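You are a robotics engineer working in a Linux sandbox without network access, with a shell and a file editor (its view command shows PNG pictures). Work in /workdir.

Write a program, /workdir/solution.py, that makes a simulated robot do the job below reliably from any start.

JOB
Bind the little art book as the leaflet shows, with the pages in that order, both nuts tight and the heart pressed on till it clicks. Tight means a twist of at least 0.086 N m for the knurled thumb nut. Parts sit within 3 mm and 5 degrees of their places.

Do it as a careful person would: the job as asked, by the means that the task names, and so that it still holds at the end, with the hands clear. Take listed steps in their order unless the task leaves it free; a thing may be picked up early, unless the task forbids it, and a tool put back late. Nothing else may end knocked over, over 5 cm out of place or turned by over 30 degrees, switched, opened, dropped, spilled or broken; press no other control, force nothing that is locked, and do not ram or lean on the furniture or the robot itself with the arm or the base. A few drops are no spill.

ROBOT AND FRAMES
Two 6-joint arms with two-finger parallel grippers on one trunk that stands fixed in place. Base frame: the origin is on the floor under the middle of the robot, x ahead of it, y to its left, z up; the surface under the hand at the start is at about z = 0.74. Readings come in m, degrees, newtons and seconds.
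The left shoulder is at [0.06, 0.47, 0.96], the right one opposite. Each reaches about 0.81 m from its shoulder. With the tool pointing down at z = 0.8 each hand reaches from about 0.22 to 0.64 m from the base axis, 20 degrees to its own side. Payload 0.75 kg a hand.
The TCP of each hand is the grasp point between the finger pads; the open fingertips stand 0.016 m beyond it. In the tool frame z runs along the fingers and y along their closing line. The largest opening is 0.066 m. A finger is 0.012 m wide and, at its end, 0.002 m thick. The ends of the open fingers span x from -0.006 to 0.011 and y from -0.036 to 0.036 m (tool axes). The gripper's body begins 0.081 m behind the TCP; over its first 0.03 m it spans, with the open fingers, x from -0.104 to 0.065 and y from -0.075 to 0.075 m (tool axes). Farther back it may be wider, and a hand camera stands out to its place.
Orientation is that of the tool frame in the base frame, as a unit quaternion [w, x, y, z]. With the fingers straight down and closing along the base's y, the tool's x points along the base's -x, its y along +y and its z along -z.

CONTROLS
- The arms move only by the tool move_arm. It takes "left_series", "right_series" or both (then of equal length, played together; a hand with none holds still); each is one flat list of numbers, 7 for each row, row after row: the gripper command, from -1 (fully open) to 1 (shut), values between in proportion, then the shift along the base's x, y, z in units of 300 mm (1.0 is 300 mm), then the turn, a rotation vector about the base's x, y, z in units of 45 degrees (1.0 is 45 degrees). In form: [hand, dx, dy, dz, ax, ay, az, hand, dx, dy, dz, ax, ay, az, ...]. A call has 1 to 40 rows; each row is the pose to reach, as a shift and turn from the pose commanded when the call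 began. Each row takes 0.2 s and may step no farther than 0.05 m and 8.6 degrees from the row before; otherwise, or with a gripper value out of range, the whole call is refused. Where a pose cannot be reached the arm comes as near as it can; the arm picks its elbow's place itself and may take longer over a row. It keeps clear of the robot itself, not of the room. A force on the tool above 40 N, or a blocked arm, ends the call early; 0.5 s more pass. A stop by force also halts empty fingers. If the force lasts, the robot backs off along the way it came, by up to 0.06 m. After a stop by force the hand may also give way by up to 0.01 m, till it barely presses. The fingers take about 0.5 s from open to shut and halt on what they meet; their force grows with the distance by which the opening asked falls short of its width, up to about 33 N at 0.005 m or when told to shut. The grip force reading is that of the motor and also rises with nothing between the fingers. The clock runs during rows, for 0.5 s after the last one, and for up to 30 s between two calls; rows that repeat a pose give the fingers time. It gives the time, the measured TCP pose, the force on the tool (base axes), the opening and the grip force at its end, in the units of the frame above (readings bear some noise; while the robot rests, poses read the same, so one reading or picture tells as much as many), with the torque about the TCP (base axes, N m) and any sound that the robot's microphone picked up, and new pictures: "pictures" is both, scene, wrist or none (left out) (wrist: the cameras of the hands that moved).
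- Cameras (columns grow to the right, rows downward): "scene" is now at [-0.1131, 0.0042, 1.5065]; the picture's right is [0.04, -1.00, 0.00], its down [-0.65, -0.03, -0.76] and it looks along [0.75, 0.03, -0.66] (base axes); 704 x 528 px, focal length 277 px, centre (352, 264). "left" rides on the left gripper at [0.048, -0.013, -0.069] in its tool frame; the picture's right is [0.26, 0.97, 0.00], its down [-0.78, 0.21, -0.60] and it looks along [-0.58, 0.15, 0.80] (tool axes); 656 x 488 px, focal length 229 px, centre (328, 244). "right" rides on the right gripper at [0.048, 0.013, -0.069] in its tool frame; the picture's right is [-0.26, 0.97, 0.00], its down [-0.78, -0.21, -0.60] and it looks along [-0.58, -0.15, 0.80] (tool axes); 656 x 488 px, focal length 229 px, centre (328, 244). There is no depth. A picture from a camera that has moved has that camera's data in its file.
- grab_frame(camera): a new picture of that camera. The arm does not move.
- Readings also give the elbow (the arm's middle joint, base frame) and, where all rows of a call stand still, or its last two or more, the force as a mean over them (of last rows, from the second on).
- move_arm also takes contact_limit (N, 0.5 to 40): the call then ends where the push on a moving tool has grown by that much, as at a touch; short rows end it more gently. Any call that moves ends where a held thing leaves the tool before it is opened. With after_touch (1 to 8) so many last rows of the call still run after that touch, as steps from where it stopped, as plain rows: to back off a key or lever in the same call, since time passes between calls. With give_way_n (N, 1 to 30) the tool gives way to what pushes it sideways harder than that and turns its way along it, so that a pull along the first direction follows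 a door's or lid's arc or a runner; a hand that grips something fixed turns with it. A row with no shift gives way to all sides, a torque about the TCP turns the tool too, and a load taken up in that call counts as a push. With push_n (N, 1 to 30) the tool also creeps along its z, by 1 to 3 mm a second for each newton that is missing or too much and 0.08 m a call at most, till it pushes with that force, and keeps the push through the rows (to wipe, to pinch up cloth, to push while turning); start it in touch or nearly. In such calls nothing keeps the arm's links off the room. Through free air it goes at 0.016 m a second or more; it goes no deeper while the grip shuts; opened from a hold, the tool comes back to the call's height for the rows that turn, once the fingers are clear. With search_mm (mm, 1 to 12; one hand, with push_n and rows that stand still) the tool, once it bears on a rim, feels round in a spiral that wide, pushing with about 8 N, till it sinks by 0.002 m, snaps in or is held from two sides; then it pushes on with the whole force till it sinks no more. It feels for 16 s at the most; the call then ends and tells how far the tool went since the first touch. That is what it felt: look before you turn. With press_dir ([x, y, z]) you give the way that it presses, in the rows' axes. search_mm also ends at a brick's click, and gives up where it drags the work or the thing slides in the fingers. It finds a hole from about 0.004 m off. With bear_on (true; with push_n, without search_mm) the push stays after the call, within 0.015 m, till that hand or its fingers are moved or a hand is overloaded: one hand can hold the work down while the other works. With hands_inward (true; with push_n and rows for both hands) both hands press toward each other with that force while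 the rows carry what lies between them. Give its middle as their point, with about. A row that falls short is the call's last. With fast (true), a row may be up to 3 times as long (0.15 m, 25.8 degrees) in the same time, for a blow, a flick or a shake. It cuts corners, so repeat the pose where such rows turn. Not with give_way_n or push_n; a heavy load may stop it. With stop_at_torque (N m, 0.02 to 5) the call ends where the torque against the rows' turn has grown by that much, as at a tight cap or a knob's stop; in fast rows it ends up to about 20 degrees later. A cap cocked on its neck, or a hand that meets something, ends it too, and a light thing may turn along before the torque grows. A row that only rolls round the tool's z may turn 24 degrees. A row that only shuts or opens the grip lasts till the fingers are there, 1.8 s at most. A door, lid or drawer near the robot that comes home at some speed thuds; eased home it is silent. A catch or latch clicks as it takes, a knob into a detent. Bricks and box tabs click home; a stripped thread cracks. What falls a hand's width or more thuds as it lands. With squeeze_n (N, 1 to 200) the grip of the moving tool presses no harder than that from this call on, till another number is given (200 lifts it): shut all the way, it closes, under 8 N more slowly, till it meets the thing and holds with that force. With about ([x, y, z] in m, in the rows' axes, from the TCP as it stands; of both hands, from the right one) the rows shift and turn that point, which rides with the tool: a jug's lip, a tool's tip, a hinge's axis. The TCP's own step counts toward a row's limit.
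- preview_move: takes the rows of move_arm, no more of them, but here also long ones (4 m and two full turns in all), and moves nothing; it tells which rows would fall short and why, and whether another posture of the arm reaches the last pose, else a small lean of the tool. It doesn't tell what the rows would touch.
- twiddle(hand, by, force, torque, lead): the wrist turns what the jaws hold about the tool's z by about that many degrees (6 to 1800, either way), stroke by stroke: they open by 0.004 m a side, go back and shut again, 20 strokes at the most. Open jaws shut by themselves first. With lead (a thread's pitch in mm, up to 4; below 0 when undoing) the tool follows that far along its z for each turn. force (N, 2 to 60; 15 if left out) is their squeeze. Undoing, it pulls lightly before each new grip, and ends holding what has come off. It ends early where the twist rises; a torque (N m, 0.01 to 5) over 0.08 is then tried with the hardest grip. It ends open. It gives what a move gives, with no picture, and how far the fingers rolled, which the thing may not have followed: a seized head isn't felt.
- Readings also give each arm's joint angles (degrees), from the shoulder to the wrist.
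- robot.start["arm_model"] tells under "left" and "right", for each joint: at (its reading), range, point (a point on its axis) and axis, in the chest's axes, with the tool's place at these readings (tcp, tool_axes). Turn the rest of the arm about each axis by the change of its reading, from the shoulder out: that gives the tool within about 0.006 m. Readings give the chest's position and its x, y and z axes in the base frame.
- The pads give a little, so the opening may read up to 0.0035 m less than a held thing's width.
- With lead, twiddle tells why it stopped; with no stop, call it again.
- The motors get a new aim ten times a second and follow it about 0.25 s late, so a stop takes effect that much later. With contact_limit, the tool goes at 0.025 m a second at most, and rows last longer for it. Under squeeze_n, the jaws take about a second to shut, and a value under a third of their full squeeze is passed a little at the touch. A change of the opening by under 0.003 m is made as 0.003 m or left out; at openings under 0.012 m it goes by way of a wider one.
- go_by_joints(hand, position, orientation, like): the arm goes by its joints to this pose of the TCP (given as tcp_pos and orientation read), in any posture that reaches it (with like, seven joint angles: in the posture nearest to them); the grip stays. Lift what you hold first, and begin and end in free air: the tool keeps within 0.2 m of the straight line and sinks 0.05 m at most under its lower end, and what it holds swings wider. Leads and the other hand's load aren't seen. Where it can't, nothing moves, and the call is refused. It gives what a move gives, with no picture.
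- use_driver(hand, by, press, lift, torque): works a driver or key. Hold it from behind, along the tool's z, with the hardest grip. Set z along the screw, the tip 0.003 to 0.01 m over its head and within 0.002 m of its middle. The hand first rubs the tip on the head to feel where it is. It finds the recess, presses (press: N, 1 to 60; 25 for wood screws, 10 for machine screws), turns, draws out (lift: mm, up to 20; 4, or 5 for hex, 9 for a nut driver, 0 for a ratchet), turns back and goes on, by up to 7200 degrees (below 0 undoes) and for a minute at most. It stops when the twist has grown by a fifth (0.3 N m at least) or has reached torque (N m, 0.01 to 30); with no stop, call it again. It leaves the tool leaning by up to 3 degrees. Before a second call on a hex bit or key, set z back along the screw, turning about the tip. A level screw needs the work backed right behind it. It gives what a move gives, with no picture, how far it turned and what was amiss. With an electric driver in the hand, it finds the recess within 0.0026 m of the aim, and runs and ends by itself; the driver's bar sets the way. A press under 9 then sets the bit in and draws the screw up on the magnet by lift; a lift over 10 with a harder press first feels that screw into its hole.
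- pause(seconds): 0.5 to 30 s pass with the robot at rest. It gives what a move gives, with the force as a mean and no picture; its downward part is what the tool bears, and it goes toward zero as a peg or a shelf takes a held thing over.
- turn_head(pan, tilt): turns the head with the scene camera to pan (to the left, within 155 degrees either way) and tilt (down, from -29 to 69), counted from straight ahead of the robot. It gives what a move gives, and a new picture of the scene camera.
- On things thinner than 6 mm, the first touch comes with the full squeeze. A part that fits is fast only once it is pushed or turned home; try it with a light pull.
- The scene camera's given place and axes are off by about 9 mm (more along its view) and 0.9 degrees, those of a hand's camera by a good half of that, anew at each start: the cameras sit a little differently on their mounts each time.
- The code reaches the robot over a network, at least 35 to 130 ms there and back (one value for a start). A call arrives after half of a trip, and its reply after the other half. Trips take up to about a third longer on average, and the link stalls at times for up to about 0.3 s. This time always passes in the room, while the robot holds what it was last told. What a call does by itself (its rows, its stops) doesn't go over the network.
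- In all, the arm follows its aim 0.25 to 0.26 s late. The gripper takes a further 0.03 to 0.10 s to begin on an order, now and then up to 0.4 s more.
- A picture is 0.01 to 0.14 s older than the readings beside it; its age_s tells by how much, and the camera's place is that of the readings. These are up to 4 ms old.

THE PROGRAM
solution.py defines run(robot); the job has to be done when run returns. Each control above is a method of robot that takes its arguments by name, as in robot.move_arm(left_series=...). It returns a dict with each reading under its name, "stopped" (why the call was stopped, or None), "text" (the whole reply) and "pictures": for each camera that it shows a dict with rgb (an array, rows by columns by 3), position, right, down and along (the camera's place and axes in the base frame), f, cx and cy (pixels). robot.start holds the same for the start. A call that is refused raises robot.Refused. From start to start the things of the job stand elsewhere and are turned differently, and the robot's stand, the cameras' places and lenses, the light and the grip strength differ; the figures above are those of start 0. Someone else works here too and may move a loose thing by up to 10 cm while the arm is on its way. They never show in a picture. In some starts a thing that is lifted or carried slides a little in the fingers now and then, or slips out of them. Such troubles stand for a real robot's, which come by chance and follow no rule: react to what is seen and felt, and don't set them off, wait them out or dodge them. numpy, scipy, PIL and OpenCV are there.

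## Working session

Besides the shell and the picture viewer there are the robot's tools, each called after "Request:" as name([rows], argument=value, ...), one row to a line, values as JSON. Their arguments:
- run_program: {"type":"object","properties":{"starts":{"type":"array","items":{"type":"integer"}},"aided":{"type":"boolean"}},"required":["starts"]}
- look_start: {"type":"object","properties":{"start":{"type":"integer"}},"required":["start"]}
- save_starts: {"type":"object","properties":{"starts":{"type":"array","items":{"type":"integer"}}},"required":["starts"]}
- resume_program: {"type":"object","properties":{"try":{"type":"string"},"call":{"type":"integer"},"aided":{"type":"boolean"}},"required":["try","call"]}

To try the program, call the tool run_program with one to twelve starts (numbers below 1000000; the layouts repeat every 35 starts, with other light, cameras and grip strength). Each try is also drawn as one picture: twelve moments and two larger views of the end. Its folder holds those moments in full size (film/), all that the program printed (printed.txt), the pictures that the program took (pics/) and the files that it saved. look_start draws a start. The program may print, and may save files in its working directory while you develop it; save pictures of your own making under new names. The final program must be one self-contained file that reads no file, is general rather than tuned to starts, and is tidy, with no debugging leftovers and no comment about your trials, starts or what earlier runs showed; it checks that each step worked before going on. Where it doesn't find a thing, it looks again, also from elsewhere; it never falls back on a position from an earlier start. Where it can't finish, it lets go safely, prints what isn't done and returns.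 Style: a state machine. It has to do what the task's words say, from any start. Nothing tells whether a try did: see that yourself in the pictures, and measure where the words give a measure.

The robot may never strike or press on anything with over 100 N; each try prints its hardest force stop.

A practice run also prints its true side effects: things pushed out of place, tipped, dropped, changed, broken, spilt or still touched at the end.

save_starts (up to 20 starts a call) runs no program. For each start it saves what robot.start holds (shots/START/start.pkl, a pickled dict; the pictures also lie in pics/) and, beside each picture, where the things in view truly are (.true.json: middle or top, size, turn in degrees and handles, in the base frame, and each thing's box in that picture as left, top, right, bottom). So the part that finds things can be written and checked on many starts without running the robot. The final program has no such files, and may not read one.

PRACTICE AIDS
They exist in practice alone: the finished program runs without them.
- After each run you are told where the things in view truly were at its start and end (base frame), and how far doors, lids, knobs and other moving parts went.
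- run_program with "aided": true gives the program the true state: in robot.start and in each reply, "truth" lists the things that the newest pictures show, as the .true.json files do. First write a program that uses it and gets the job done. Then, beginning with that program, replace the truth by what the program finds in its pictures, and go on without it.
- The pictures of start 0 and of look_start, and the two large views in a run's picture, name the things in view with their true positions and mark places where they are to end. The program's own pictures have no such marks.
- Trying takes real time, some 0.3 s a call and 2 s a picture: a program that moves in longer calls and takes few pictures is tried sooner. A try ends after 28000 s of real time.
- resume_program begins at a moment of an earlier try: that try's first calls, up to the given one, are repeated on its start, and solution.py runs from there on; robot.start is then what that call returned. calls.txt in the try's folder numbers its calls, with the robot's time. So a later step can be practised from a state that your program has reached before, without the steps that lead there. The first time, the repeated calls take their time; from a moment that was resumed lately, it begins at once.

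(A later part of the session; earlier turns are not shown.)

```bash
cd /workdir; cat src/e_work.py
```

```text
# ---------------------------------------------------------------------------------------------
# The table, and getting about there
# ---------------------------------------------------------------------------------------------

# Hand poses for the first pictures: yaw, lean and the camera's height over the table.
SURVEY_LOOKS = ((90, -25, 0.15), (60, -10, 0.2), (0, -15, 0.16), (-50, 15, 0.2), (-90, 20, 0.17), (0, 15, 0.19),
                (100, 0, 0.17))


class Workshop:
    """What the robot knows of the table, and how it moves and looks about there."""

    def __init__(self, robot):
        self.robot, self.head = robot, Head()
        self.arms = [Arm(robot, side) for side in ("left", "right")]
        self.pages = [Part(colour + " page", PAGE, (colour,)) for colour in PAGE_ORDER]
        self.spacers = [Part("spacer", SPACER, ("white",)) for _ in self.pages]
        self.front = Part("front cover", FRONT_COVER, ("dark",))
        self.back = Part("back cover", BACK_COVER, ("dark",))
        self.nuts = [Part("nut", NUT, ("brass", "umber", "yellow", "white")) for _ in POSTS]
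        self.heart = Part("heart", HEART, ("crimson", "pink"))
        self.parts = [*self.pages, *self.spacers, self.back, self.front, *self.nuts, self.heart]
        self.seats = {self.back: np.eye(4)}
        self.arm = self.carried = self.held = self.site = None
        self.furniture = Relief()
        self.furniture.add([[0, -1, 0], [STAND_FRONT, -1, 0], [STAND_FRONT, 1, 0], [0, 1, 0]], 0, STAND_TOP)

    # The book: its parts have their seats in the back cover's frame

    @property
    def loose(self):
        return [part for part in self.parts if part not in self.seats]

    @property
    def top(self):
        """The uppermost board of the book."""
        return [part for part in self.seats if part.shape not in (NUT, HEART)][-1]

    @property
    def stack_top(self):
        """The frame between the posts on top of the boards that are bound so far."""
        return self.back.pose @ shift(z=self.seats[self.top][2, 3])

    @property
    def tips(self):
        """The frame between the tips of the posts."""
        return self.back.pose @ shift(z=POST_HEIGHT)

    def place_book(self, pose):
        """Note that the book stands under that frame between its posts."""
        self.site = level(*pose[:2, 3], MAT_TOP + BACK_COVER.thickness, yaw_of(pose))
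        for part, seat in self.seats.items():
            part.pose = self.site @ seat

    def bind(self, part, seat):
        """Note that a part has become one with the book; seat is its pose on top of the stack."""
        self.seats[part] = shift(z=self.seats[self.top][2, 3]) @ seat
        part.pose, part.lost, part.on_posts = self.back.pose @ self.seats[part], False, part.shape in BOARDS

    def settle(self, part, pose):
        """Note where a part has been seen. The tilt of a small one hardly shows, but on bare mat it has none."""
        part.pose, part.lost = pose, False
        if part in self.seats and part is not self.back:
            self.place_book(levelled(pose) @ inverse(self.seats[part]))
        elif part.shape in (NUT, HEART) and self.on_bare_mat(part):
            half = shift(z=part.shape.thickness / 2)
            part.pose = levelled(pose @ inverse(half)) @ half

    def on_bare_mat(self, part):
        points = apply(levelled(part.pose), part.underside())
        inside = (abs(apply(inverse(self.mat), points)[:, :2]) < self.mat_size / 2 + 5 * MM).all()
        return inside and abs(points[0, 2] - MAT_TOP) < 3 * MM and self.furniture.clearance(points) > -3 * MM

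    # Room

    def relief(self, without=()):
        relief = Relief(self.furniture)
        for part in self.parts:
            if part.pose is not None and part is not self.carried and part not in without:
                for corners in part.corners(), *(ORNAMENTS if part.shape is PAGE else ()):
                    relief.add(apply(part.pose, corners), 1.5 * MM)
                for tip in apply(self.tips, POSTS) if part is self.back else ():
                    relief.add([tip], 7 * MM)
        return relief

    def in_the_way(self, part, pose, site):
        """Whether a part at that pose would be under the book or too near it for the fingers."""
        local = apply(inverse(site) @ pose, part.underside()) - BACK_COVER.middle
        return part is not self.back and bool((abs(local[:, :2]) < BACK_COVER.size / 2 + 16 * MM).all(1).any())

    def room(self, arm, tool, relief):
        """The gap under the hand and its load at a pose; negative also where the arm cannot go."""
        opening = max(arm.opening, FULL_OPENING * (1 - arm.grip) / 2)
        if arm.spare(tool) < -4 * MM or not keeps_off_stand(arm, tool, opening):
            return -1.0
        points = hand_points(opening)
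        if self.carried:
            points = np.concatenate([points, apply(self.held, self.carried.underside())])
        return relief.clearance(apply(tool, points))

    def take(self, arm):
        """Make an arm the working one; the other gets out of its way."""
        if self.arm not in (None, arm):
            self.park()
        self.arm = arm
        if not arm.aim_known:
            arm.take_aim()
        return arm

    def travel(self, goal, margin=18 * MM):
        """Go up, across and down to a pose, no higher than the way needs."""
        arm, relief, here = self.arm, self.relief(), self.arm.tool
        first, last = (min(margin, self.room(arm, pose, relief) - 3 * MM) for pose in (here, goal))
        if last < -10 * MM:
            raise Setback("there is no room for the hand")
        for rise, inward in sorted(itertools.product(np.arange(0, 0.3, 0.01), (0, 0.05, 0.1)), key=sum):
            height = min(here[2, 3], goal[2, 3]) + rise
            up, over = (arm.drawn_in(shift(-inward, 0, max(0, height - pose[2, 3])) @ pose) for pose in (here, goal))
            legs = (up, over, margin, 30), (here, up, first, 8), (over, goal, last, 8)
            if all(self.room(arm, pose, relief) > least
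                   for start, end, least, count in legs for pose in arm.line(start, end, np.linspace(0, 1, count))):
                break
        else:
            raise Setback("there is no free way for the hand")
        route = [end for start, end in ((here, up), (up, over), (over, goal)) if abs(gap(start, end)).max() > 1e-4]
        arm.glide(*route, speed=0.15 if self.carried else 0.22)

    def park(self):
        self.travel(shift(0.3, 0.5 * self.arm.sign, 1.03) @ pointing(0))
        self.arm = None

    def best_arm(self, point):
        """The arm that stands upright over a point with most reach to spare."""
        return max(self.arms, key=lambda arm: arm.spare(shift(*point) @ pointing(0)) + 0.03 * (arm is self.arm))

    # Pictures

    def snap(self):
        return View(self.robot.grab_frame(camera=self.arm.side)["pictures"][self.arm.side], self.arm)

    def vantage(self, target, yaw, lean, height, relief):
        """A pose that has the target in the clear part of the picture, drawn in till it is free and
        in reach. Returns how far it had to be drawn in, and the pose."""
        arm, tool = self.arm, pointing(yaw, lean)
        sight = tool[:3, :3] @ [-0.25, 0, 1]
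        tool[:3, 3] = target + sight / sight[2] * height - tool[:3, :3] @ arm.mount[:3, 3]
        start = shift(max(0, 0.27 - tool[0, 3])) @ tool
        way = np.array([0.32, 0.3 * arm.sign, tool[2, 3] + 0.08]) - start[:3, 3]
        for share in np.linspace(0, 1, 30):
            pose = shift(*share * way) @ start
            if arm.spare(pose) > 3 * MM and self.room(arm, pose, relief) > 20 * MM:
                return distance(pose, tool), pose
        return np.inf, None

    def look_at(self, target, yaw, lean, height, leeway=25 * MM):
        """A list with one picture of the target, or an empty one if there is no pose for it. Where
        the hand cannot stand as asked, within some leeway, it looks outward from its shoulder."""
        relief, bearing = self.relief(), np.arctan2(*(target - self.arm.shoulder)[1::-1])
        options = []
        for stance in (yaw, lean), (bearing, 0.0), (bearing, 15 * DEG), (bearing, 30 * DEG):
            options.append(self.vantage(target, *stance, height, relief))
            if options[-1][0] < leeway:
                break
        _, pose = min(options, key=lambda option: option[0])
        if pose is None:
            return []
        self.travel(pose)
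        return [self.snap()]

    def close_views(self, target, tool):
        """Two pictures of a point, taken with the open hand turned about as in that pose."""
        yaw, lean = np.arctan2(-tool[0, 1], tool[1, 1]), np.clip(-np.arcsin(tool[2, 0]), -45 * DEG, 10 * DEG)
        self.arm.set_opening(FULL_OPENING)
        return [view for side, height in ((1, 0.15), (-1, 0.135))
                for view in self.look_at(target + side * 25 * MM * tool[:3, 1], yaw, lean, height)]

    def look_round(self, centre, inner, outer):
        """Pictures of that part of the table that lies between two distances from a point."""
        offsets = [offset for offset in lattice(range(-490, 500, 140), range(-770, 780, 140), [0])
                   if inner <= np.linalg.norm(offset) < outer]
        targets = [np.r_[(centre + offset)[:2], MAT_TOP] for offset in offsets]
        targets = [target for target in targets if (abs(apply(inverse(self.mat), target)[:2]) < self.mat_size / 2 + 0.1).all()]
        views = []
        for arm in sorted(self.arms, key=lambda arm: arm is not self.arm):
            own = [target for target in targets if (target[1] > 0) == (arm.sign > 0)]
            for target, yaw in zip(own, itertools.cycle((70, 0, 35))):
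                self.take(arm).set_opening(FULL_OPENING)
                views += self.look_at(target, arm.sign * yaw * DEG, -10 * DEG, 0.19, leeway=0.05)
        return views

    # Finding things

    def known(self, part):
        """The other parts whose places are known and do not depend on this one's."""
        return [other for other in self.parts if not (other is part or other.lost or other is self.carried)
                and not (part in self.seats and other in self.seats)]

    def occupied(self, part, pose):
        """Whether at that pose the part would run through, or lie under, another one."""
        points = apply(pose, part.underside() * [1, 1, 0.3])
        for other in self.known(part):
            local = apply(inverse(other.pose), points) - other.shape.middle
            if np.mean((abs(local[:, :2]) < other.shape.size / 2).all(1) & (local[:, 2] < 1 * MM)) > 0.15:
                return True
        return False

    def search(self, parts, views, low, high, z=MAT_TOP + 10 * MM, piled=False):
        """Look for lost parts with their tops at about a height, in pictures of a patch of the table:
        on its free parts, or also piled on things of another colour."""
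        plan = Plan(views, low, high, z, 2 * MM)
        rows, columns = np.moveaxis(self.furniture.cells(plan.grid), -1, 0)
        for kind in dict.fromkeys((part.shape, part.colours) for part in parts):
            wanted = [part for part in parts if (part.shape, part.colours) == kind]
            taken = (self.furniture.heights[rows, columns] > 0.77) | (plan.grid[..., 0] < 0.19)
            for other in self.known(wanted[0]):
                if not piled or other.colours == wanted[0].colours:
                    taken |= plan.within(other.shape, other.pose, 1 * MM)
            for score, guess in plan.spot(wanted[0], len(wanted) + 8, taken):
                pose = examine(views, wanted[0], guess) if score > 0.2 else None
                if pose is not None and not self.occupied(wanted[0], pose):
                    self.settle(wanted.pop(0), pose)
                    if not wanted:
                        break

    def review(self, first, views, centre, radius):
        """Check all that should lie near a point, and search there for what is lost; one part goes first."""
        parts = sorted([self.top, *self.loose], key=lambda part: part is not first)
        for part in parts:
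            if not part.lost and np.linalg.norm((part.middle - centre)[:2]) < radius:
                pose = examine(views, part, part.pose)
                part.lost = pose is None
                if pose is not None:
                    self.settle(part, pose)
        patch = np.maximum(centre[:2] - radius - 0.08, (0.15, -0.6)), np.minimum(centre[:2] + radius + 0.08, (0.9, 0.8))
        stack = 0.0 if self.back.pose is None else self.seats[self.top][2, 3]
        for rise, piled in (0, False), (0, True), (stack, True), (stack + 10 * MM, True):
            lost = [part for part in parts if part.lost]
            if lost:
                self.search(lost, views, *patch, MAT_TOP + 8 * MM + rise, piled)

    def survey(self):
        """Find the pages, calibrate both arms on them, and find everything else."""
        for arm in self.arms:
            self.take(arm)
        self.park()
        scene = View(self.robot.turn_head(pan=8, tilt=50)["pictures"]["scene"], self.head)
        self.head.grey = mat_grey([scene])
        plan = Plan([scene], (0.2, -0.45), (0.8, 0.75), RAIL_TOP + PAGE.thickness, 3 * MM)
        for page in self.pages:
            self.settle(page, plan.spot(page, 1, ~plan.known)[0][1])
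        low, high = np.min([page.middle for page in self.pages], 0), np.max([page.middle for page in self.pages], 0)
        views = self.first_pictures(low, high)
        calibrate([scene] + views, self.pages, (60, 60, 40, 30, 20, 12, 6))
        for page in self.pages:
            page.pose = right_way_round(views, page, page.pose)
        self.enter_leaflet(scene)
        patch = low[:2] - (0.12, 0.3), high[:2] + (0.17, 0.15)
        self.search(self.spacers, views, *patch)
        boards = [part for part in self.pages + self.spacers if not part.lost]
        for part in boards:
            part.pose = level(*part.pose[:2, 3], RAIL_TOP + part.shape.thickness, yaw_of(part.pose))
        miss = calibrate([scene] + views, boards, (4, 3, 2, 2))
        log("calibrated", len(views), len(miss), np.median(abs(miss)))  #DEV
        self.enter_mat(boards)
        self.search([self.back], views + [scene], *patch, MAT_TOP + BACK_COVER.thickness)
        self.search([self.front, *self.nuts, self.heart], views + [scene], *patch)

    def first_pictures(self, low, high):
        """Pictures of the pages and their surroundings from many sides, taken from a safe height."""
        bare, self.furniture = self.furniture, Relief(self.furniture)
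        for x, z in (0, 0.81), (high[0] + 0.07, 1.05):
            self.furniture.add([[x, -1, 0], [1, -1, 0], [1, 1, 0], [x, 1, 0]], 0, z)
        views = []
        try:
            for arm in self.arms:
                nearest = sorted(self.pages, key=lambda page: np.linalg.norm(page.middle - arm.shoulder))
                targets = [page.middle for page in nearest[:4 if arm.sign > 0 else 3]]
                looks = list(zip(SURVEY_LOOKS + SURVEY_LOOKS[::-1], itertools.cycle(targets)))
                y = low[1] + (0.175 if arm.sign > 0 else -0.1)
                looks += [((yaw, -15, 0.17), np.array([x, y, low[2]]))
                          for yaw, x in ((90, low[0]), (30, low[0] + 0.05), (90, high[0] - 0.03), (20, high[0] - 0.03))]
                self.take(arm)
                own = [view for (yaw, lean, height), target in looks
                       for view in self.look_at(target, arm.sign * yaw * DEG, lean * DEG, height, leeway=0.3)]
                arm.grey = mat_grey(own)
                views += own
        finally:
            self.furniture = bare
        return views

    def enter_leaflet(self, scene):
        """The leaflet is the white thing that leans back behind the mat."""
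        far, middle = max(page.middle[0] for page in self.pages), np.mean([page.middle[1] for page in self.pages])
        plan = Plan([scene], (far + 0.06, middle - 0.6), (far + 0.4, middle + 0.4), TABLE_TOP + 2 * MM, 3 * MM)
        darkest, brightest = plan.colours.min(-1), plan.colours.max(-1)
        white = cv2.morphologyEx(((darkest > 1.35) & (brightest < 1.3 * darkest)).astype(np.uint8),
                                 cv2.MORPH_CLOSE, np.ones((5, 5)))
        count, labels, stats, _ = cv2.connectedComponentsWithStats(white)
        for label in range(1, count):
            if stats[label, cv2.CC_STAT_AREA] > 1000:
                for step in range(8):
                    self.furniture.add(plan.grid[labels == label] + [0.02 * step, 0, 0], 6 * MM, 0.78 + 0.036 * step)

    def enter_mat(self, boards):
        """The mat reaches a little farther than the boards on it, and these lie across pairs of rails."""
        yaw = np.angle(np.mean([np.exp(2j * (yaw_of(part.pose) + np.pi / 2)) for part in boards])) / 2 - np.pi / 2
        corners = apply(turn("z", -yaw), np.concatenate([apply(part.pose, part.corners()) for part in boards]))
        low, high = corners.min(0), corners.max(0)
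        self.mat = turn("z", yaw) @ shift(*(low + high)[:2] / 2, MAT_TOP)
        self.mat_size = (high - low)[:2] + 10 * MM
        self.furniture.add(apply(self.mat, lattice((-1, 1), (-1, 1), [0]) * np.r_[self.mat_size, 0] / 2 / MM), 18 * MM)
        xs = np.sort(apply(inverse(self.mat), [part.middle for part in boards])[:, 0])
        self.tracks = [group.mean() for group in np.split(xs, np.flatnonzero(np.diff(xs) > 50 * MM) + 1)]
        for x, side in itertools.product(self.tracks, (-1, 1)):
            ends = [[x + side * 24 * MM, end * self.mat_size[1] / 2, RAIL_TOP - MAT_TOP] for end in (-1, 1)]
            self.furniture.add(apply(self.mat, ends), 4.5 * MM)
```

```bash
cd /workdir; cat src/f_plan.py
```

```text
# ---------------------------------------------------------------------------------------------
# Planning
# ---------------------------------------------------------------------------------------------

RAKE_GAP = 6 * MM


@dataclass(eq=False)
class Hold:
    """A way to take a part: the tool's pose in the part's frame, the width between the pads, the
    opening before they close, and how far the fingertips overlap what they take. Only some holds
    are fit for the assembly itself. One without a width is a rake: the fingers stand behind the part."""
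    tool: np.ndarray
    width: float
    opening: float
    depth: float
    cost: float
    assembles: bool = False


def pads_at(point, below, yaw, lean):
    """The tool with its pads round a point, reaching so far below it (mm, degrees)."""
    tool, lean = pointing(yaw * DEG, lean * DEG), lean * DEG
    beyond = (below * MM - PAD_WIDTH / 2 * abs(np.sin(lean))) / np.cos(lean)
    return shift(*np.multiply(point, MM) - tool[:3, :3] @ (FINGERTIP - [0, 0, beyond])) @ tool


@functools.lru_cache
def holds(shape):
    """All the holds for lifting a shape. A slight lean away from the camera gives it the best view."""
    half, width, around = shape.thickness / 2 / MM, shape.size[1], range(0, 360, 15)
    if shape is BACK_COVER:
        return [Hold(pads_at((x, 0, 36), 12, yaw, lean), 4.5 * MM, 30 * MM, 4 * MM, abs(lean + 5) / 20, True)
                for x in (-36, 36) for yaw in around for lean in range(-45, 46, 15)]
    if shape is NUT:
        upright = [Hold(shift(z=FINGERTIP[2] - 8.5 * MM) @ pointing(yaw * DEG), 22 * MM, 34 * MM, 8.5 * MM, 0, True)
                   for yaw in around]
        return upright + [Hold(pads_at((0, 0, -half), half - 2, yaw, lean), 22 * MM, 34 * MM, 9 * MM, abs(lean) / 20)
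                          for yaw in around for lean in (-40, -30, -15, 15, 30, 40)]
    if shape is HEART:
        result = []
        for yaw in 90, -90, 45, -45, 135, -135:
            closing, outline = turn("z", yaw * DEG)[:2, 1], shape.outlines[0]
            ends = outline[[np.argmin(outline @ closing), np.argmax(outline @ closing)]]
            width, across = np.ptp(ends @ closing), abs(yaw) == 90
            result += [Hold(pads_at((*ends.mean(0) / MM, -half), half - 2.5, yaw, lean), width, width + 12 * MM, 8 * MM,
                            abs(lean) / 20 + (not across), across and abs(lean) <= 15) for lean in range(-45, 46, 5)]
        return result
    return [Hold(pads_at((0, shape.middle[1] / MM, -half), half + reach, yaw, lean), width, min(width + 10 * MM, FULL_OPENING),
                 shape.thickness + reach * MM, abs(lean - best) / 20 + extra, lean <= 10)
            for yaw in (0, 180) for lean in range(-45, 46, 5) for reach, best, extra in ((2, -20, 0), (0.7, 0, 3))]


@functools.lru_cache
def drags(shape, way):
    """The holds for dragging a board in one direction of its y axis. Spread fingers keep it straight.
    Shut ones at the middle of its edge, or a pinch on its stud, can lean any way and so reach farther."""
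    edge, result = shape.middle[1] - way * shape.size[1] / 2, []
    slanted = [(yaw, lean) for yaw in range(0, 360, 15) for lean in range(25, 51, 5)]
    rakes = [(yaw, lean, FULL_OPENING) for yaw in (90, -90) for lean in range(-45, 46, 5)]
    for (yaw, lean, opening), reach in itertools.product(rakes + [(*slant, 0.0) for slant in slanted], (1.5, 0)):
        tool = pads_at((0, 0, -shape.thickness / MM), reach, yaw, lean)
        points = apply(tool, hand_points(opening, 60))
        x, y, _ = max(points[points[:, 2] < 0], key=lambda point: way * point[1])
        result.append(Hold(shift(0 if opening else -x, edge - y - way * RAKE_GAP) @ tool, 0.0, opening,
                           shape.thickness + reach * MM, abs(lean) / 30 + 2 * (not opening) + 2 * (not reach)))
    for yaw, lean in slanted if shape is FRONT_COVER else ():
        tool = shift(*STUD[:2], -1 * MM) @ pointing(yaw * DEG, lean * DEG) @ shift(*-FINGERTIP - [PAD_WIDTH / 2, 0, 0])
        result.append(Hold(tool, 4 * MM, 18 * MM, STUD[2] + 1 * MM, lean / 30 + 0.5))
    return result


class Way(Enum):
    """How a move ends: in the book, set down somewhere, or dragged there."""
    BIND = auto()
    SET_DOWN = auto()
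    DRAG = auto()


@dataclass
class Move:
    part: Part
    arm: Arm
    hold: Hold
    target: np.ndarray
    way: Way
    cost: float


def strain(arm, hold, pose, relief, fine=False):
    """What it costs an arm to hold a part so at that pose; infinite where it has no reach or no room.
    A nearly stretched arm is too coarse for fine work."""
    tool = pose @ hold.tool
    spare = arm.spare(tool) - 24 * MM * fine
    if spare < 6 * MM or arm.spare(shift(z=45 * MM) @ tool) < 0:
        return np.inf
    if relief.clearance(apply(tool, hand_points(hold.opening))) < -1 * MM or not keeps_off_stand(arm, tool, hold.opening):
        return np.inf
    return max(0.0, 1 - spare / (50 * MM)) ** 2


class Planner:
    """Finds the arm, the hold and, if need be, the stop by which a part gets to one of its places."""

    def __init__(self, shop, part, without=()):
        self.shop, self.part, self.relief = shop, part, shop.relief(without=[part, *without])
        self.grips = [(arm, hold) for arm in shop.arms for hold in holds(part.shape)]
        self.starts = self.usable(self.grips, part.pose, shop.relief() if part.shape is BACK_COVER else self.relief)

    def usable(self, grips, pose, relief, fine=False):
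        """The grips that work at a pose with their costs, the best first."""
        rated = [(hold.cost + strain(arm, hold, pose, relief, fine), arm, hold) for arm, hold in grips]
        return sorted((entry for entry in rated if entry[0] < np.inf), key=lambda entry: entry[0])

    def best(self, targets, way=Way.BIND):
        """The best move to one of the targets with one of the grips that work at the start."""
        best = None
        for cost, arm, hold in self.starts:
            if best and best.cost < cost:
                break
            for target in targets if hold.assembles or way is not Way.BIND else ():
                roll = abs(wrap(yaw_of(target) - yaw_of(self.part.pose)))
                total = cost + strain(arm, hold, target, self.relief, way is Way.BIND) + 0.1 * roll
                if total < (best.cost if best else np.inf):
                    best = Move(self.part, arm, hold, target, way, total)
        return best

    def direct(self, places):
        """The move straight into the book. A small part that may lie askew is first laid flat somewhere."""
        return self.best(places) if self.part.shape not in (NUT, HEART) or self.shop.on_bare_mat(self.part) else None

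    def stops(self, near):
        """Free places to lie on the rails or on the mat, those near a pose first."""
        shop, shape = self.shop, self.part.shape
        thin, half = shape in BOARDS, shop.mat_size / 2
        xs, ys = (np.arange(0.035 - end, end - 0.034, step) for end, step in zip(half, (0.01, 0.02)))
        spots = [(x, y, RAIL_TOP - MAT_TOP, 0.0) for x in shop.tracks for y in ys if thin]
        spots += [(x, y, 0.0, 0.3) for x in xs for y in ys]
        spots.sort(key=lambda spot: spot[3] + distance(shop.mat @ shift(*spot[:3]), near))
        margins = [[x, y, 0] for x in (-15 * MM, 15 * MM) for y in (-15 * MM, 15 * MM)]
        footprint = np.concatenate([self.part.underside() + margin for margin in margins])
        for x, y, z, _ in spots:
            for yaw in range(0, 360, 360 if shape is NUT else 180 if z else 90 if thin else 45):
                pose = shop.mat @ level(x, y, z + shape.thickness, yaw * DEG) @ shift(*-shape.middle)
                if self.relief.clearance(apply(pose, footprint)) > -0.5 * MM and not shop.in_the_way(self.part, pose, shop.site):
                    yield pose

    def final_relief(self):
        relief = Relief(self.relief)
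        relief.add(apply(self.shop.site @ shift(z=POST_HEIGHT), self.shop.back.corners()), 8 * MM)
        return relief

    def handy(self, pose, fine):
        """Whether the part could still be taken at a pose once the book has grown."""
        return any(strain(arm, hold, pose, self.final_relief) < np.inf for arm, hold in self.grips if hold.assembles >= fine)

    def awkward(self):
        """Whether the part had better be moved before the book is built."""
        part, shop = self.part, self.shop
        return shop.in_the_way(part, part.pose, shop.site) or self.starts and not self.handy(part.pose, False)

    def aside(self, _):
        """The move that gets the part out of the way."""
        stops = (stop for stop in self.stops(self.part.pose) if self.handy(stop, True))
        return self.best(list(itertools.islice(stops, 60)), Way.SET_DOWN)

    def ends(self, places):
        """The grips that work at one of a part's places."""
        return list(dict.fromkeys((arm, hold) for place in places
                                  for _, arm, hold in self.usable(self.grips, place, self.relief, True) if hold.assembles))

    def by_stop(self, places):
        """The first of two moves that get the part to one of its places."""
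        ends, moves = self.ends(places), []
        takers = {arm for _, arm, _ in self.starts}, {arm for arm, _ in ends}
        for stop in self.stops(places[0]) if all(takers) else ():
            if not all(any(distance(stop, shift(*arm.shoulder)) < 0.7 for arm in arms) for arms in takers):
                continue
            onward = self.usable(ends, stop, self.relief)
            move = onward and self.best([stop], Way.SET_DOWN)
            if move:
                move.cost += onward[0][0] + 0.02 * len(moves)
                moves.append(move)
                if len(moves) == 12:
                    break
        return min(moves, key=lambda move: move.cost, default=None)

    def by_drag(self, places):
        """Drag a board toward where a hand can grip it, if possible the hand that binds it."""
        part, ends, moves = self.part, self.ends(places), []
        large = self.shop.relief(without=[part, *self.shop.nuts, self.shop.heart])
        for way in (1, -1) if part.shape in BOARDS else ():
            stops = [part.pose @ shift(y=way * length) for length in np.arange(10, 180, 10) * MM]
            stops = list(itertools.takewhile(lambda stop: large.clearance(apply(stop, part.underside())) > -2 * MM, stops))
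            goals = [(cost + 2 * ((arm, hold) not in ends) + k / 15, k + 1) for k, stop in enumerate(stops)
                     for cost, arm, hold in self.usable(ends if self.starts else self.grips, stop, self.relief)]
            if not goals:
                continue
            onward, count = min(goals)
            grips = [(arm, hold) for arm in self.shop.arms for hold in drags(part.shape, way)]
            for cost, arm, hold in self.usable(grips, part.pose, self.relief):
                for k, stop in enumerate(stops[:count if hold.opening else min(count, 5)]):
                    if strain(arm, hold, stop, self.relief) == np.inf:
                        break
                    moves.append(Move(part, arm, hold, stop, Way.DRAG, cost + onward + 2 * np.sqrt(count - k - 1)))
        return min(moves, key=lambda move: move.cost, default=None)


def choose_site(shop):
    """Where to build the book: on bare mat, with its spine to the rear like the pages', where the
    parts get most easily and a hand can stand upright over both posts."""
    small, half = [*shop.nuts, shop.heart], shop.mat_size / 2
    bare = shop.relief(without=[shop.back, *small])
    planners = [Planner(shop, part, [shop.back, *small]) for part in (*shop.pages, *shop.spacers, shop.front)]
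    footprint = np.concatenate([shop.back.underside() + [x, 0, 1.5 * MM] for x in (-8 * MM, 8 * MM)])
    sites = [shop.mat @ shift(x, y, BACK_COVER.thickness) @ shift(*-BACK_COVER.middle)
             for x in np.arange(-half[0], half[0], 0.012) for y in np.arange(0.035 - half[1], half[1] - 0.035, 0.015)]

    def cost(site):
        if bare.clearance(apply(site, footprint)) < 0:
            return np.inf
        spare = max(min(arm.spare(shift(*tip) @ pointing(0)) for tip in apply(site @ shift(z=POST_HEIGHT), POSTS))
                    for arm in shop.arms)
        if spare < 33 * MM:
            return np.inf
        moves = [planner.best([site @ shift(z=7 * MM) @ turn("z", yaw)
                               for yaw in np.arange(planner.part.shape.symmetry) * np.pi]) for planner in planners]
        return (sum(min(move.cost, 3) if move else 3 for move in moves) + 4 * max(0, 1 - spare / (100 * MM))
                + sum(2 * shop.in_the_way(part, part.pose, site) for part in small) + 2 * (site is not shop.back.pose))

    return min(sites + [shop.back.pose] * bool(abs(wrap(yaw_of(shop.back.pose) - yaw_of(shop.mat))) < 25 * DEG), key=cost)
```

```bash
cd /workdir; sed -n 1,330p src/g_job.py
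```

```text
# ---------------------------------------------------------------------------------------------
# The job
# ---------------------------------------------------------------------------------------------

class State(Enum):
    SURVEY = auto()
    PLAN = auto()
    LOOK = auto()
    SEARCH = auto()
    LOCATE = auto()
    DRAG = auto()
    PICK = auto()
    SET_DOWN = auto()
    THREAD = auto()
    SEAT = auto()
    SCREW = auto()
    TIGHTEN = auto()
    PRESS = auto()
    CHECK = auto()
    RECOVER = auto()
    FINISH = auto()
    DONE = auto()


RELEASE_HEIGHT = 3 * MM
PATIENCE = 90  # steps without a part being added to the book
LIGHT_STROKES, MOST_STROKES = 6, 11
FULL_TWIST = 0.13  # N m: what is asked for, and the fingertips' friction on the cover


class Binder(Workshop):
    """The states of the job; each does one step, checks it, and names the next state."""

    def __init__(self, robot):
        super().__init__(robot)
        self.part = self.move = self.failed = self.trouble = None
        self.steps = self.setbacks = self.helps = 0
        self.slack = {}  # the nuts that are on but not yet tight, with the strokes that they have had
        self.complaints, self.clicked = [], False

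    def step(self, state):
        self.steps += 1
        if self.steps > PATIENCE and not self.carried or self.steps > PATIENCE + 10:
            state = State.FINISH
        try:
            return getattr(self, "do_" + state.name.lower())()
        except (Setback, self.robot.Refused, ValueError) as setback:
            log("SETBACK", state.name, repr(setback), "" if isinstance(setback, Setback) else __import__("traceback").format_exc())  #DEV
            self.setbacks += 1
            self.failed = self.failed if state is State.RECOVER else state
            return State.RECOVER

    # Finding and planning

    def do_survey(self):
        self.survey()
        log("lost", [part.name for part in self.parts if part.lost])  #DEV
        return State.PLAN if self.back.lost else State.LOCATE

    def next_parts(self):
        """The parts of which one has to be moved next, and the places that it may go to."""
        for part in (*self.nuts, self.heart):
            if len(self.seats) < 3 and Planner(self, part).awkward():
                return [part], None
        step = gap(self.back.pose, self.site)
        if np.linalg.norm(step[:3]) > 10 * MM or np.linalg.norm(step[3:]) > 10 * DEG:
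            return [self.back], [self.site]
        order = [*itertools.chain(*(([page], self.spacers) for page in self.pages)), [self.front], self.nuts, self.nuts,
                 [self.heart]]
        parts = [part for part in order[len(self.seats) - 1] if part not in self.seats]
        shape, seat = parts[0].shape, self.stack_top @ shift(z=parts[0].shape.thickness)
        if shape is NUT:
            return parts, [seat @ shift(*self.free_post) @ turn("z", yaw * DEG) for yaw in range(0, 360, 15)]
        if shape is HEART:
            return parts, [self.stack_top @ HEART_SEAT]
        return parts, [seat @ level(0, 0, RELEASE_HEIGHT, k * np.pi) for k in range(shape.symmetry)]

    @property
    def free_post(self):
        seats = [self.seats[nut][0, 3] for nut in self.nuts if nut in self.seats]
        return POSTS[1] if seats and seats[0] < 0 else POSTS[0]

    def do_plan(self):
        self.setbacks = self.helps = 0
        for part in self.parts:
            if part.pose is None or part is self.top and part.lost:
                return self.miss(part)
        if self.slack:
            self.part = next(iter(self.slack))
            return State.TIGHTEN
        if not self.loose:
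            return State.FINISH
        if self.site is None:
            self.site = choose_site(self)
            log("site", apply(self.site, BACK_COVER.middle) * 1000)  #DEV
        parts, places = self.next_parts()
        planners = [Planner(self, part) for part in parts if not part.lost]
        if not planners:
            return self.miss(parts[0])
        planners.sort(key=lambda planner: planner.starts[0][0] if planner.starts else np.inf)
        ways = (Planner.direct, Planner.by_stop, Planner.by_drag) if places else (Planner.aside,)
        for means, planner in itertools.product(ways, planners):
            if move := means(planner, places):
                self.move, self.part = move, move.part
                log("PLAN", self.part.name, self.move.arm.side, means.__name__, self.part.middle * 1000, self.move.target[:3, 3] * 1000, self.move.cost)  #DEV
                return State.LOOK
        self.complaints.append(f"No hand can take the {parts[0].name} where it lies.")
        return State.FINISH

    def miss(self, part):
        """Note that a part is not where it was, so that it is searched for."""
        self.part, part.lost = part, True
        self.trouble = self.mat[:3, 3] if part.pose is None else part.middle
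        return State.SEARCH

    def do_look(self):
        part, expected = self.part, self.part.pose
        self.take(self.move.arm)
        pose = examine(self.close_views(part.middle, expected @ self.move.hold.tool), part, expected)
        if pose is None:
            return self.miss(part)
        self.settle(part, pose)
        step = gap(expected, pose)
        log("  seen", step[:3] * 1000, step[3:] / DEG)  #DEV
        if np.linalg.norm(step[:3]) > 5 * MM or np.linalg.norm(step[3:]) > 10 * DEG:
            return State.PLAN
        return State.DRAG if self.move.way is Way.DRAG else State.PICK

    def do_search(self):
        """Look round the place of some trouble, ever wider while the part in work is not found."""
        views = []
        for inner, outer in (0.0, 0.12), (0.12, 0.25), (0.25, 0.9):
            views += self.look_round(self.trouble, inner, outer)
            self.review(self.part, views, self.trouble, outer)
            log("  searched", outer, len(views), [part.name for part in self.parts if part.lost])  #DEV
            if not self.part.lost:
                return State.SEAT if self.over_posts(self.part) else State.LOCATE
        self.complaints.append(f"The {self.part.name} cannot be found.")
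        return State.FINISH

    def over_posts(self, part):
        """Whether a loose board lies with its holes at the posts."""
        return part.shape in BOARDS and part not in self.seats and distance(part.pose, self.back.pose) < 8 * MM

    def book_views(self, point):
        tool = self.back.pose @ pointing((1 + self.arm.sign) * np.pi / 2, -20 * DEG)
        return self.close_views(point, tool)

    def do_locate(self):
        top = self.top
        if top.pose is not None:
            self.take(self.best_arm(top.middle))
            pose = examine(self.book_views(top.middle), top, top.pose)
            if pose is not None:
                log("  located", gap(top.pose, pose)[:3] * 1000, gap(top.pose, pose)[3:] / DEG)  #DEV
                self.settle(top, pose)
                return State.PLAN
        return self.miss(top)

    # Moving parts

    def reach_round(self, tool, opening, depth):
        """Come down to a pose with the fingers open; the last stretch, of that depth, is straight."""
        arm = self.arm
        arm.set_opening(opening)
        self.travel(arm.drawn_in(shift(z=depth + 30 * MM) @ tool))
        if arm.home_in(shift(z=depth) @ tool, np.eye(4), 1.2 * MM) > 2.5 * MM:
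            raise Setback("the hand does not come to rest over the " + self.part.name)
        return arm.sink(arm.tool[2, 3] - tool[2, 3])

    def take_hold(self):
        part, arm, hold = self.part, self.arm, self.move.hold
        short = self.reach_round(part.pose @ hold.tool, hold.opening, hold.depth + 2 * MM)
        log("  sunk", short * 1000, gap(arm.tool, part.pose @ hold.tool)[:3] * 1000)  #DEV
        if short > min(hold.depth - 1.2 * MM, 3 * MM):
            raise Setback("the fingers do not get round the " + part.name)
        if hold.width:
            arm.ease()
            arm.squeeze(15 if part.shape in BOARDS else 30)
            log("  gripped", arm.opening * 1000, arm.reply[arm.side + "_gripper_force"])  #DEV
            if not arm.grips(hold.width):
                raise Setback("the fingers have not closed on the " + part.name)

    def do_drag(self):
        part, arm, pinched = self.part, self.arm, self.move.hold.width > 0
        self.take_hold()
        way = gap(part.pose, self.move.target)[:3] * [1, 1, 0]
        part.pose, end = shift(*way) @ part.pose, shift(*way) @ arm.tool
        if pinched:
            arm.glide(end, speed=0.04)
            arm.release()
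        else:
            arm.glide(shift(*way / np.linalg.norm(way) * RAKE_GAP) @ end, end, speed=0.04)
        arm.rise(30 * MM)
        return State.PLAN

    def do_pick(self):
        part, arm, hold = self.part, self.arm, self.move.hold
        self.take_hold()
        held = inverse(arm.tool) @ part.pose
        self.carried, self.held = part, shift(y=(inverse(hold.tool) - held)[1, 3]) @ held
        self.setbacks, part.on_posts = 0, False
        arm.rise(30 * MM)
        log("  lifted", arm.opening * 1000)  #DEV
        if not arm.grips(hold.width):
            raise Setback("the " + part.name + " has stayed behind")
        return self.delivery()

    def delivery(self):
        """The state that brings the carried part to its target."""
        if self.move.way is Way.SET_DOWN or self.part is self.back:
            return State.SET_DOWN
        return {NUT: State.SCREW, HEART: State.PRESS}.get(self.part.shape, State.THREAD)

    def in_hand(self):
        """Measure how the carried part sits in the fingers. Returns the picture, with the part masked."""
        part, view = self.carried, self.snap()
        tool = view.camera @ inverse(self.arm.camera_in_tool())
        free = np.array({NUT: [1 * MM] * 3 + [1e-3] * 3, HEART: [2 * MM, 2 * MM, 1 * MM, 0.01, 0.01, 0.06]}.get(
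            part.shape, [3 * MM] * 3 + [0.06, 0.1, 0.06]))
        pose, count, share = fit([view], part, tool @ self.held, free, (20, 12, 6, 3, 2))
        log("  in hand", count, share, gap(tool @ self.held, pose)[:3] * 1000, gap(tool @ self.held, pose)[3:] / DEG)  #DEV
        if count < 8 or share < 0.4:
            raise Setback("the " + part.name + " does not show in the hand")
        self.held = inverse(tool) @ pose
        view.hide(apply(inverse(view.camera) @ pose, part.corners()), 3)
        return view

    @property
    def load(self):
        """The pose of the carried part."""
        return self.arm.tool @ self.held

    def lower(self, z, stride=5 * MM):
        """Lower the carried part to a height. Returns by how much it has stayed above."""
        return self.arm.sink(self.load[2, 3] - z, stride)

    def let_go(self, pose):
        arm = self.arm
        arm.ease()
        arm.release()
        self.carried.pose, self.carried = pose, None
        arm.rise(self.clear_height())

    def clear_height(self):
        """How far the hand has to rise to be clear of what it has been working on."""
        near = self.back.pose is not None and distance(self.arm.tool, self.back.pose) < 0.1
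        return np.clip(near * (self.tips[2, 3] + 35 * MM - self.arm.tool[2, 3]) if near else 0, 30 * MM, 0.1)

    def do_set_down(self):
        part, arm, target = self.part, self.arm, self.move.target
        self.travel(arm.drawn_in(shift(z=35 * MM) @ target @ inverse(self.held)))
        if part is not self.back:
            with contextlib.suppress(Setback):
                self.in_hand()
        arm.home_in(shift(z=4 * MM) @ target, self.held, 2 * MM)
        short = self.lower(target[2, 3] - 0.5 * MM)
        log("  set down", short * 1000)  #DEV
        if short > 4 * MM:
            raise Setback("something lies under the " + part.name)
        self.let_go(target)
        if self.setbacks:
            return State.SEARCH
        return State.LOCATE if part is self.back else State.PLAN

    # Boards

    def find_posts(self, view, posts=POSTS):
        """Refine the book's place by the tips of its posts. Returns their frame, or None if they do not show."""
        spread = np.array([0.7 * MM, 0.7 * MM, 0.5 * MM, 1e-4, 1e-4, 0.8 * DEG])
        tips, count, share = fit([view], Part("posts", Pins(posts, 2.4 * MM, 5 * MM), ("brass",)), self.tips, spread, (4, 3, 2))
        log("  posts", count, share, gap(self.tips, tips)[:3] * 1000, gap(self.tips, tips)[5] / DEG)  #DEV
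        if share < 0.4:
            return None
        self.place_book(tips)
        return tips

    def find_book(self, views):
        """The pose of the book's uppermost board, which must be about where it was."""
        top = self.top
        pose, count, share = fit(views, top, top.pose, ANYHOW * [1, 1, 0.5, 1, 1, 1], (12, 6, 4, 2, 2))
        log("  book", count, share, gap(top.pose, pose)[:3] * 1000, gap(top.pose, pose)[3:] / DEG)  #DEV
        if count < 15 or share < 0.45:
            raise Setback("the book is not where it was")
        return pose

    def aim_at_posts(self, view, posts=POSTS):
        """The frame between the tips, as they show in a picture or else as the uppermost board does."""
        tips = self.find_posts(view, posts) if self.top is not self.front else None
        if tips is None:
            self.settle(self.top, self.find_book([view]))
            tips = self.find_posts(view, posts)
        return self.tips if tips is None else tips

    def beside_posts(self, goal, posts=POSTS):
        """Bring the load near a goal, to where the camera sees the tips past it and past the fingers."""
        view, relief = self.in_hand(), self.relief()
        sight = cv2.distanceTransform(np.pad(view.clear, 1), cv2.DIST_L2, 3)
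        points = apply(self.tips, np.concatenate([posts, posts - [0, 0, 6 * MM]]))
        steps, options = lattice(range(-90, 91, 6), range(-78, 79, 6), (20, 35, 50)), []
        for yaw in np.arange(-30, 31, 15):
            tool = goal @ turn("z", yaw * DEG) @ inverse(self.held)
            pixels = view.pixels(apply(inverse(tool @ self.arm.camera_in_tool()), points - steps[:, None]))
            margins = map_coordinates(sight, pixels.T[::-1] + 1, order=0).min(0)
            costs = np.linalg.norm(steps, axis=1) / MM + abs(yaw) + 8 * np.maximum(0, 14 - margins)
            options += [(cost, shift(*step) @ tool) for cost, step in zip(costs, steps)]
        for cost, pose in sorted(options, key=lambda option: option[0]):
            if self.arm.spare(pose) > 5 * MM and self.room(self.arm, pose, relief) > 10 * MM:
                log("  beside", cost, gap(goal, pose @ self.held)[:3] * 1000, gap(goal, pose @ self.held)[5] / DEG)  #DEV
                return self.travel(pose)
        raise Setback("the hand cannot get near the posts")

    def facing(self, pose):
        """The seat on top of the stack for the board in work, the way round that is nearest to a pose."""
        halves = round(wrap(yaw_of(pose) - yaw_of(self.back.pose)) / np.pi) * (self.part.shape.symmetry - 1)
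        return level(0, 0, self.part.shape.thickness, halves * np.pi)

    def do_thread(self):
        arm, over = self.arm, self.facing(self.move.target)
        self.beside_posts(self.tips @ over)
        view = self.in_hand()
        tips = self.aim_at_posts(view)
        arm.home_in(shift(z=1.5 * MM) @ tips @ over, self.held, 0.6 * MM)
        start, lowest = (tips @ over)[2, 3], (self.stack_top @ over)[2, 3] + RELEASE_HEIGHT
        angles = iter(np.arange(3, 7) * DEG)
        for z, stride in (np.clip(lowest, start - 10 * MM, start - 8 * MM), 4 * MM), (lowest, 7 * MM):
            while (short := self.lower(z, stride)) > 1.5 * MM:
                log("  caught", short * 1000, gap(self.load, tips @ over)[:3] * 1000, arm.force)  #DEV
                angle = next(angles, None)
                if angle is None:
```

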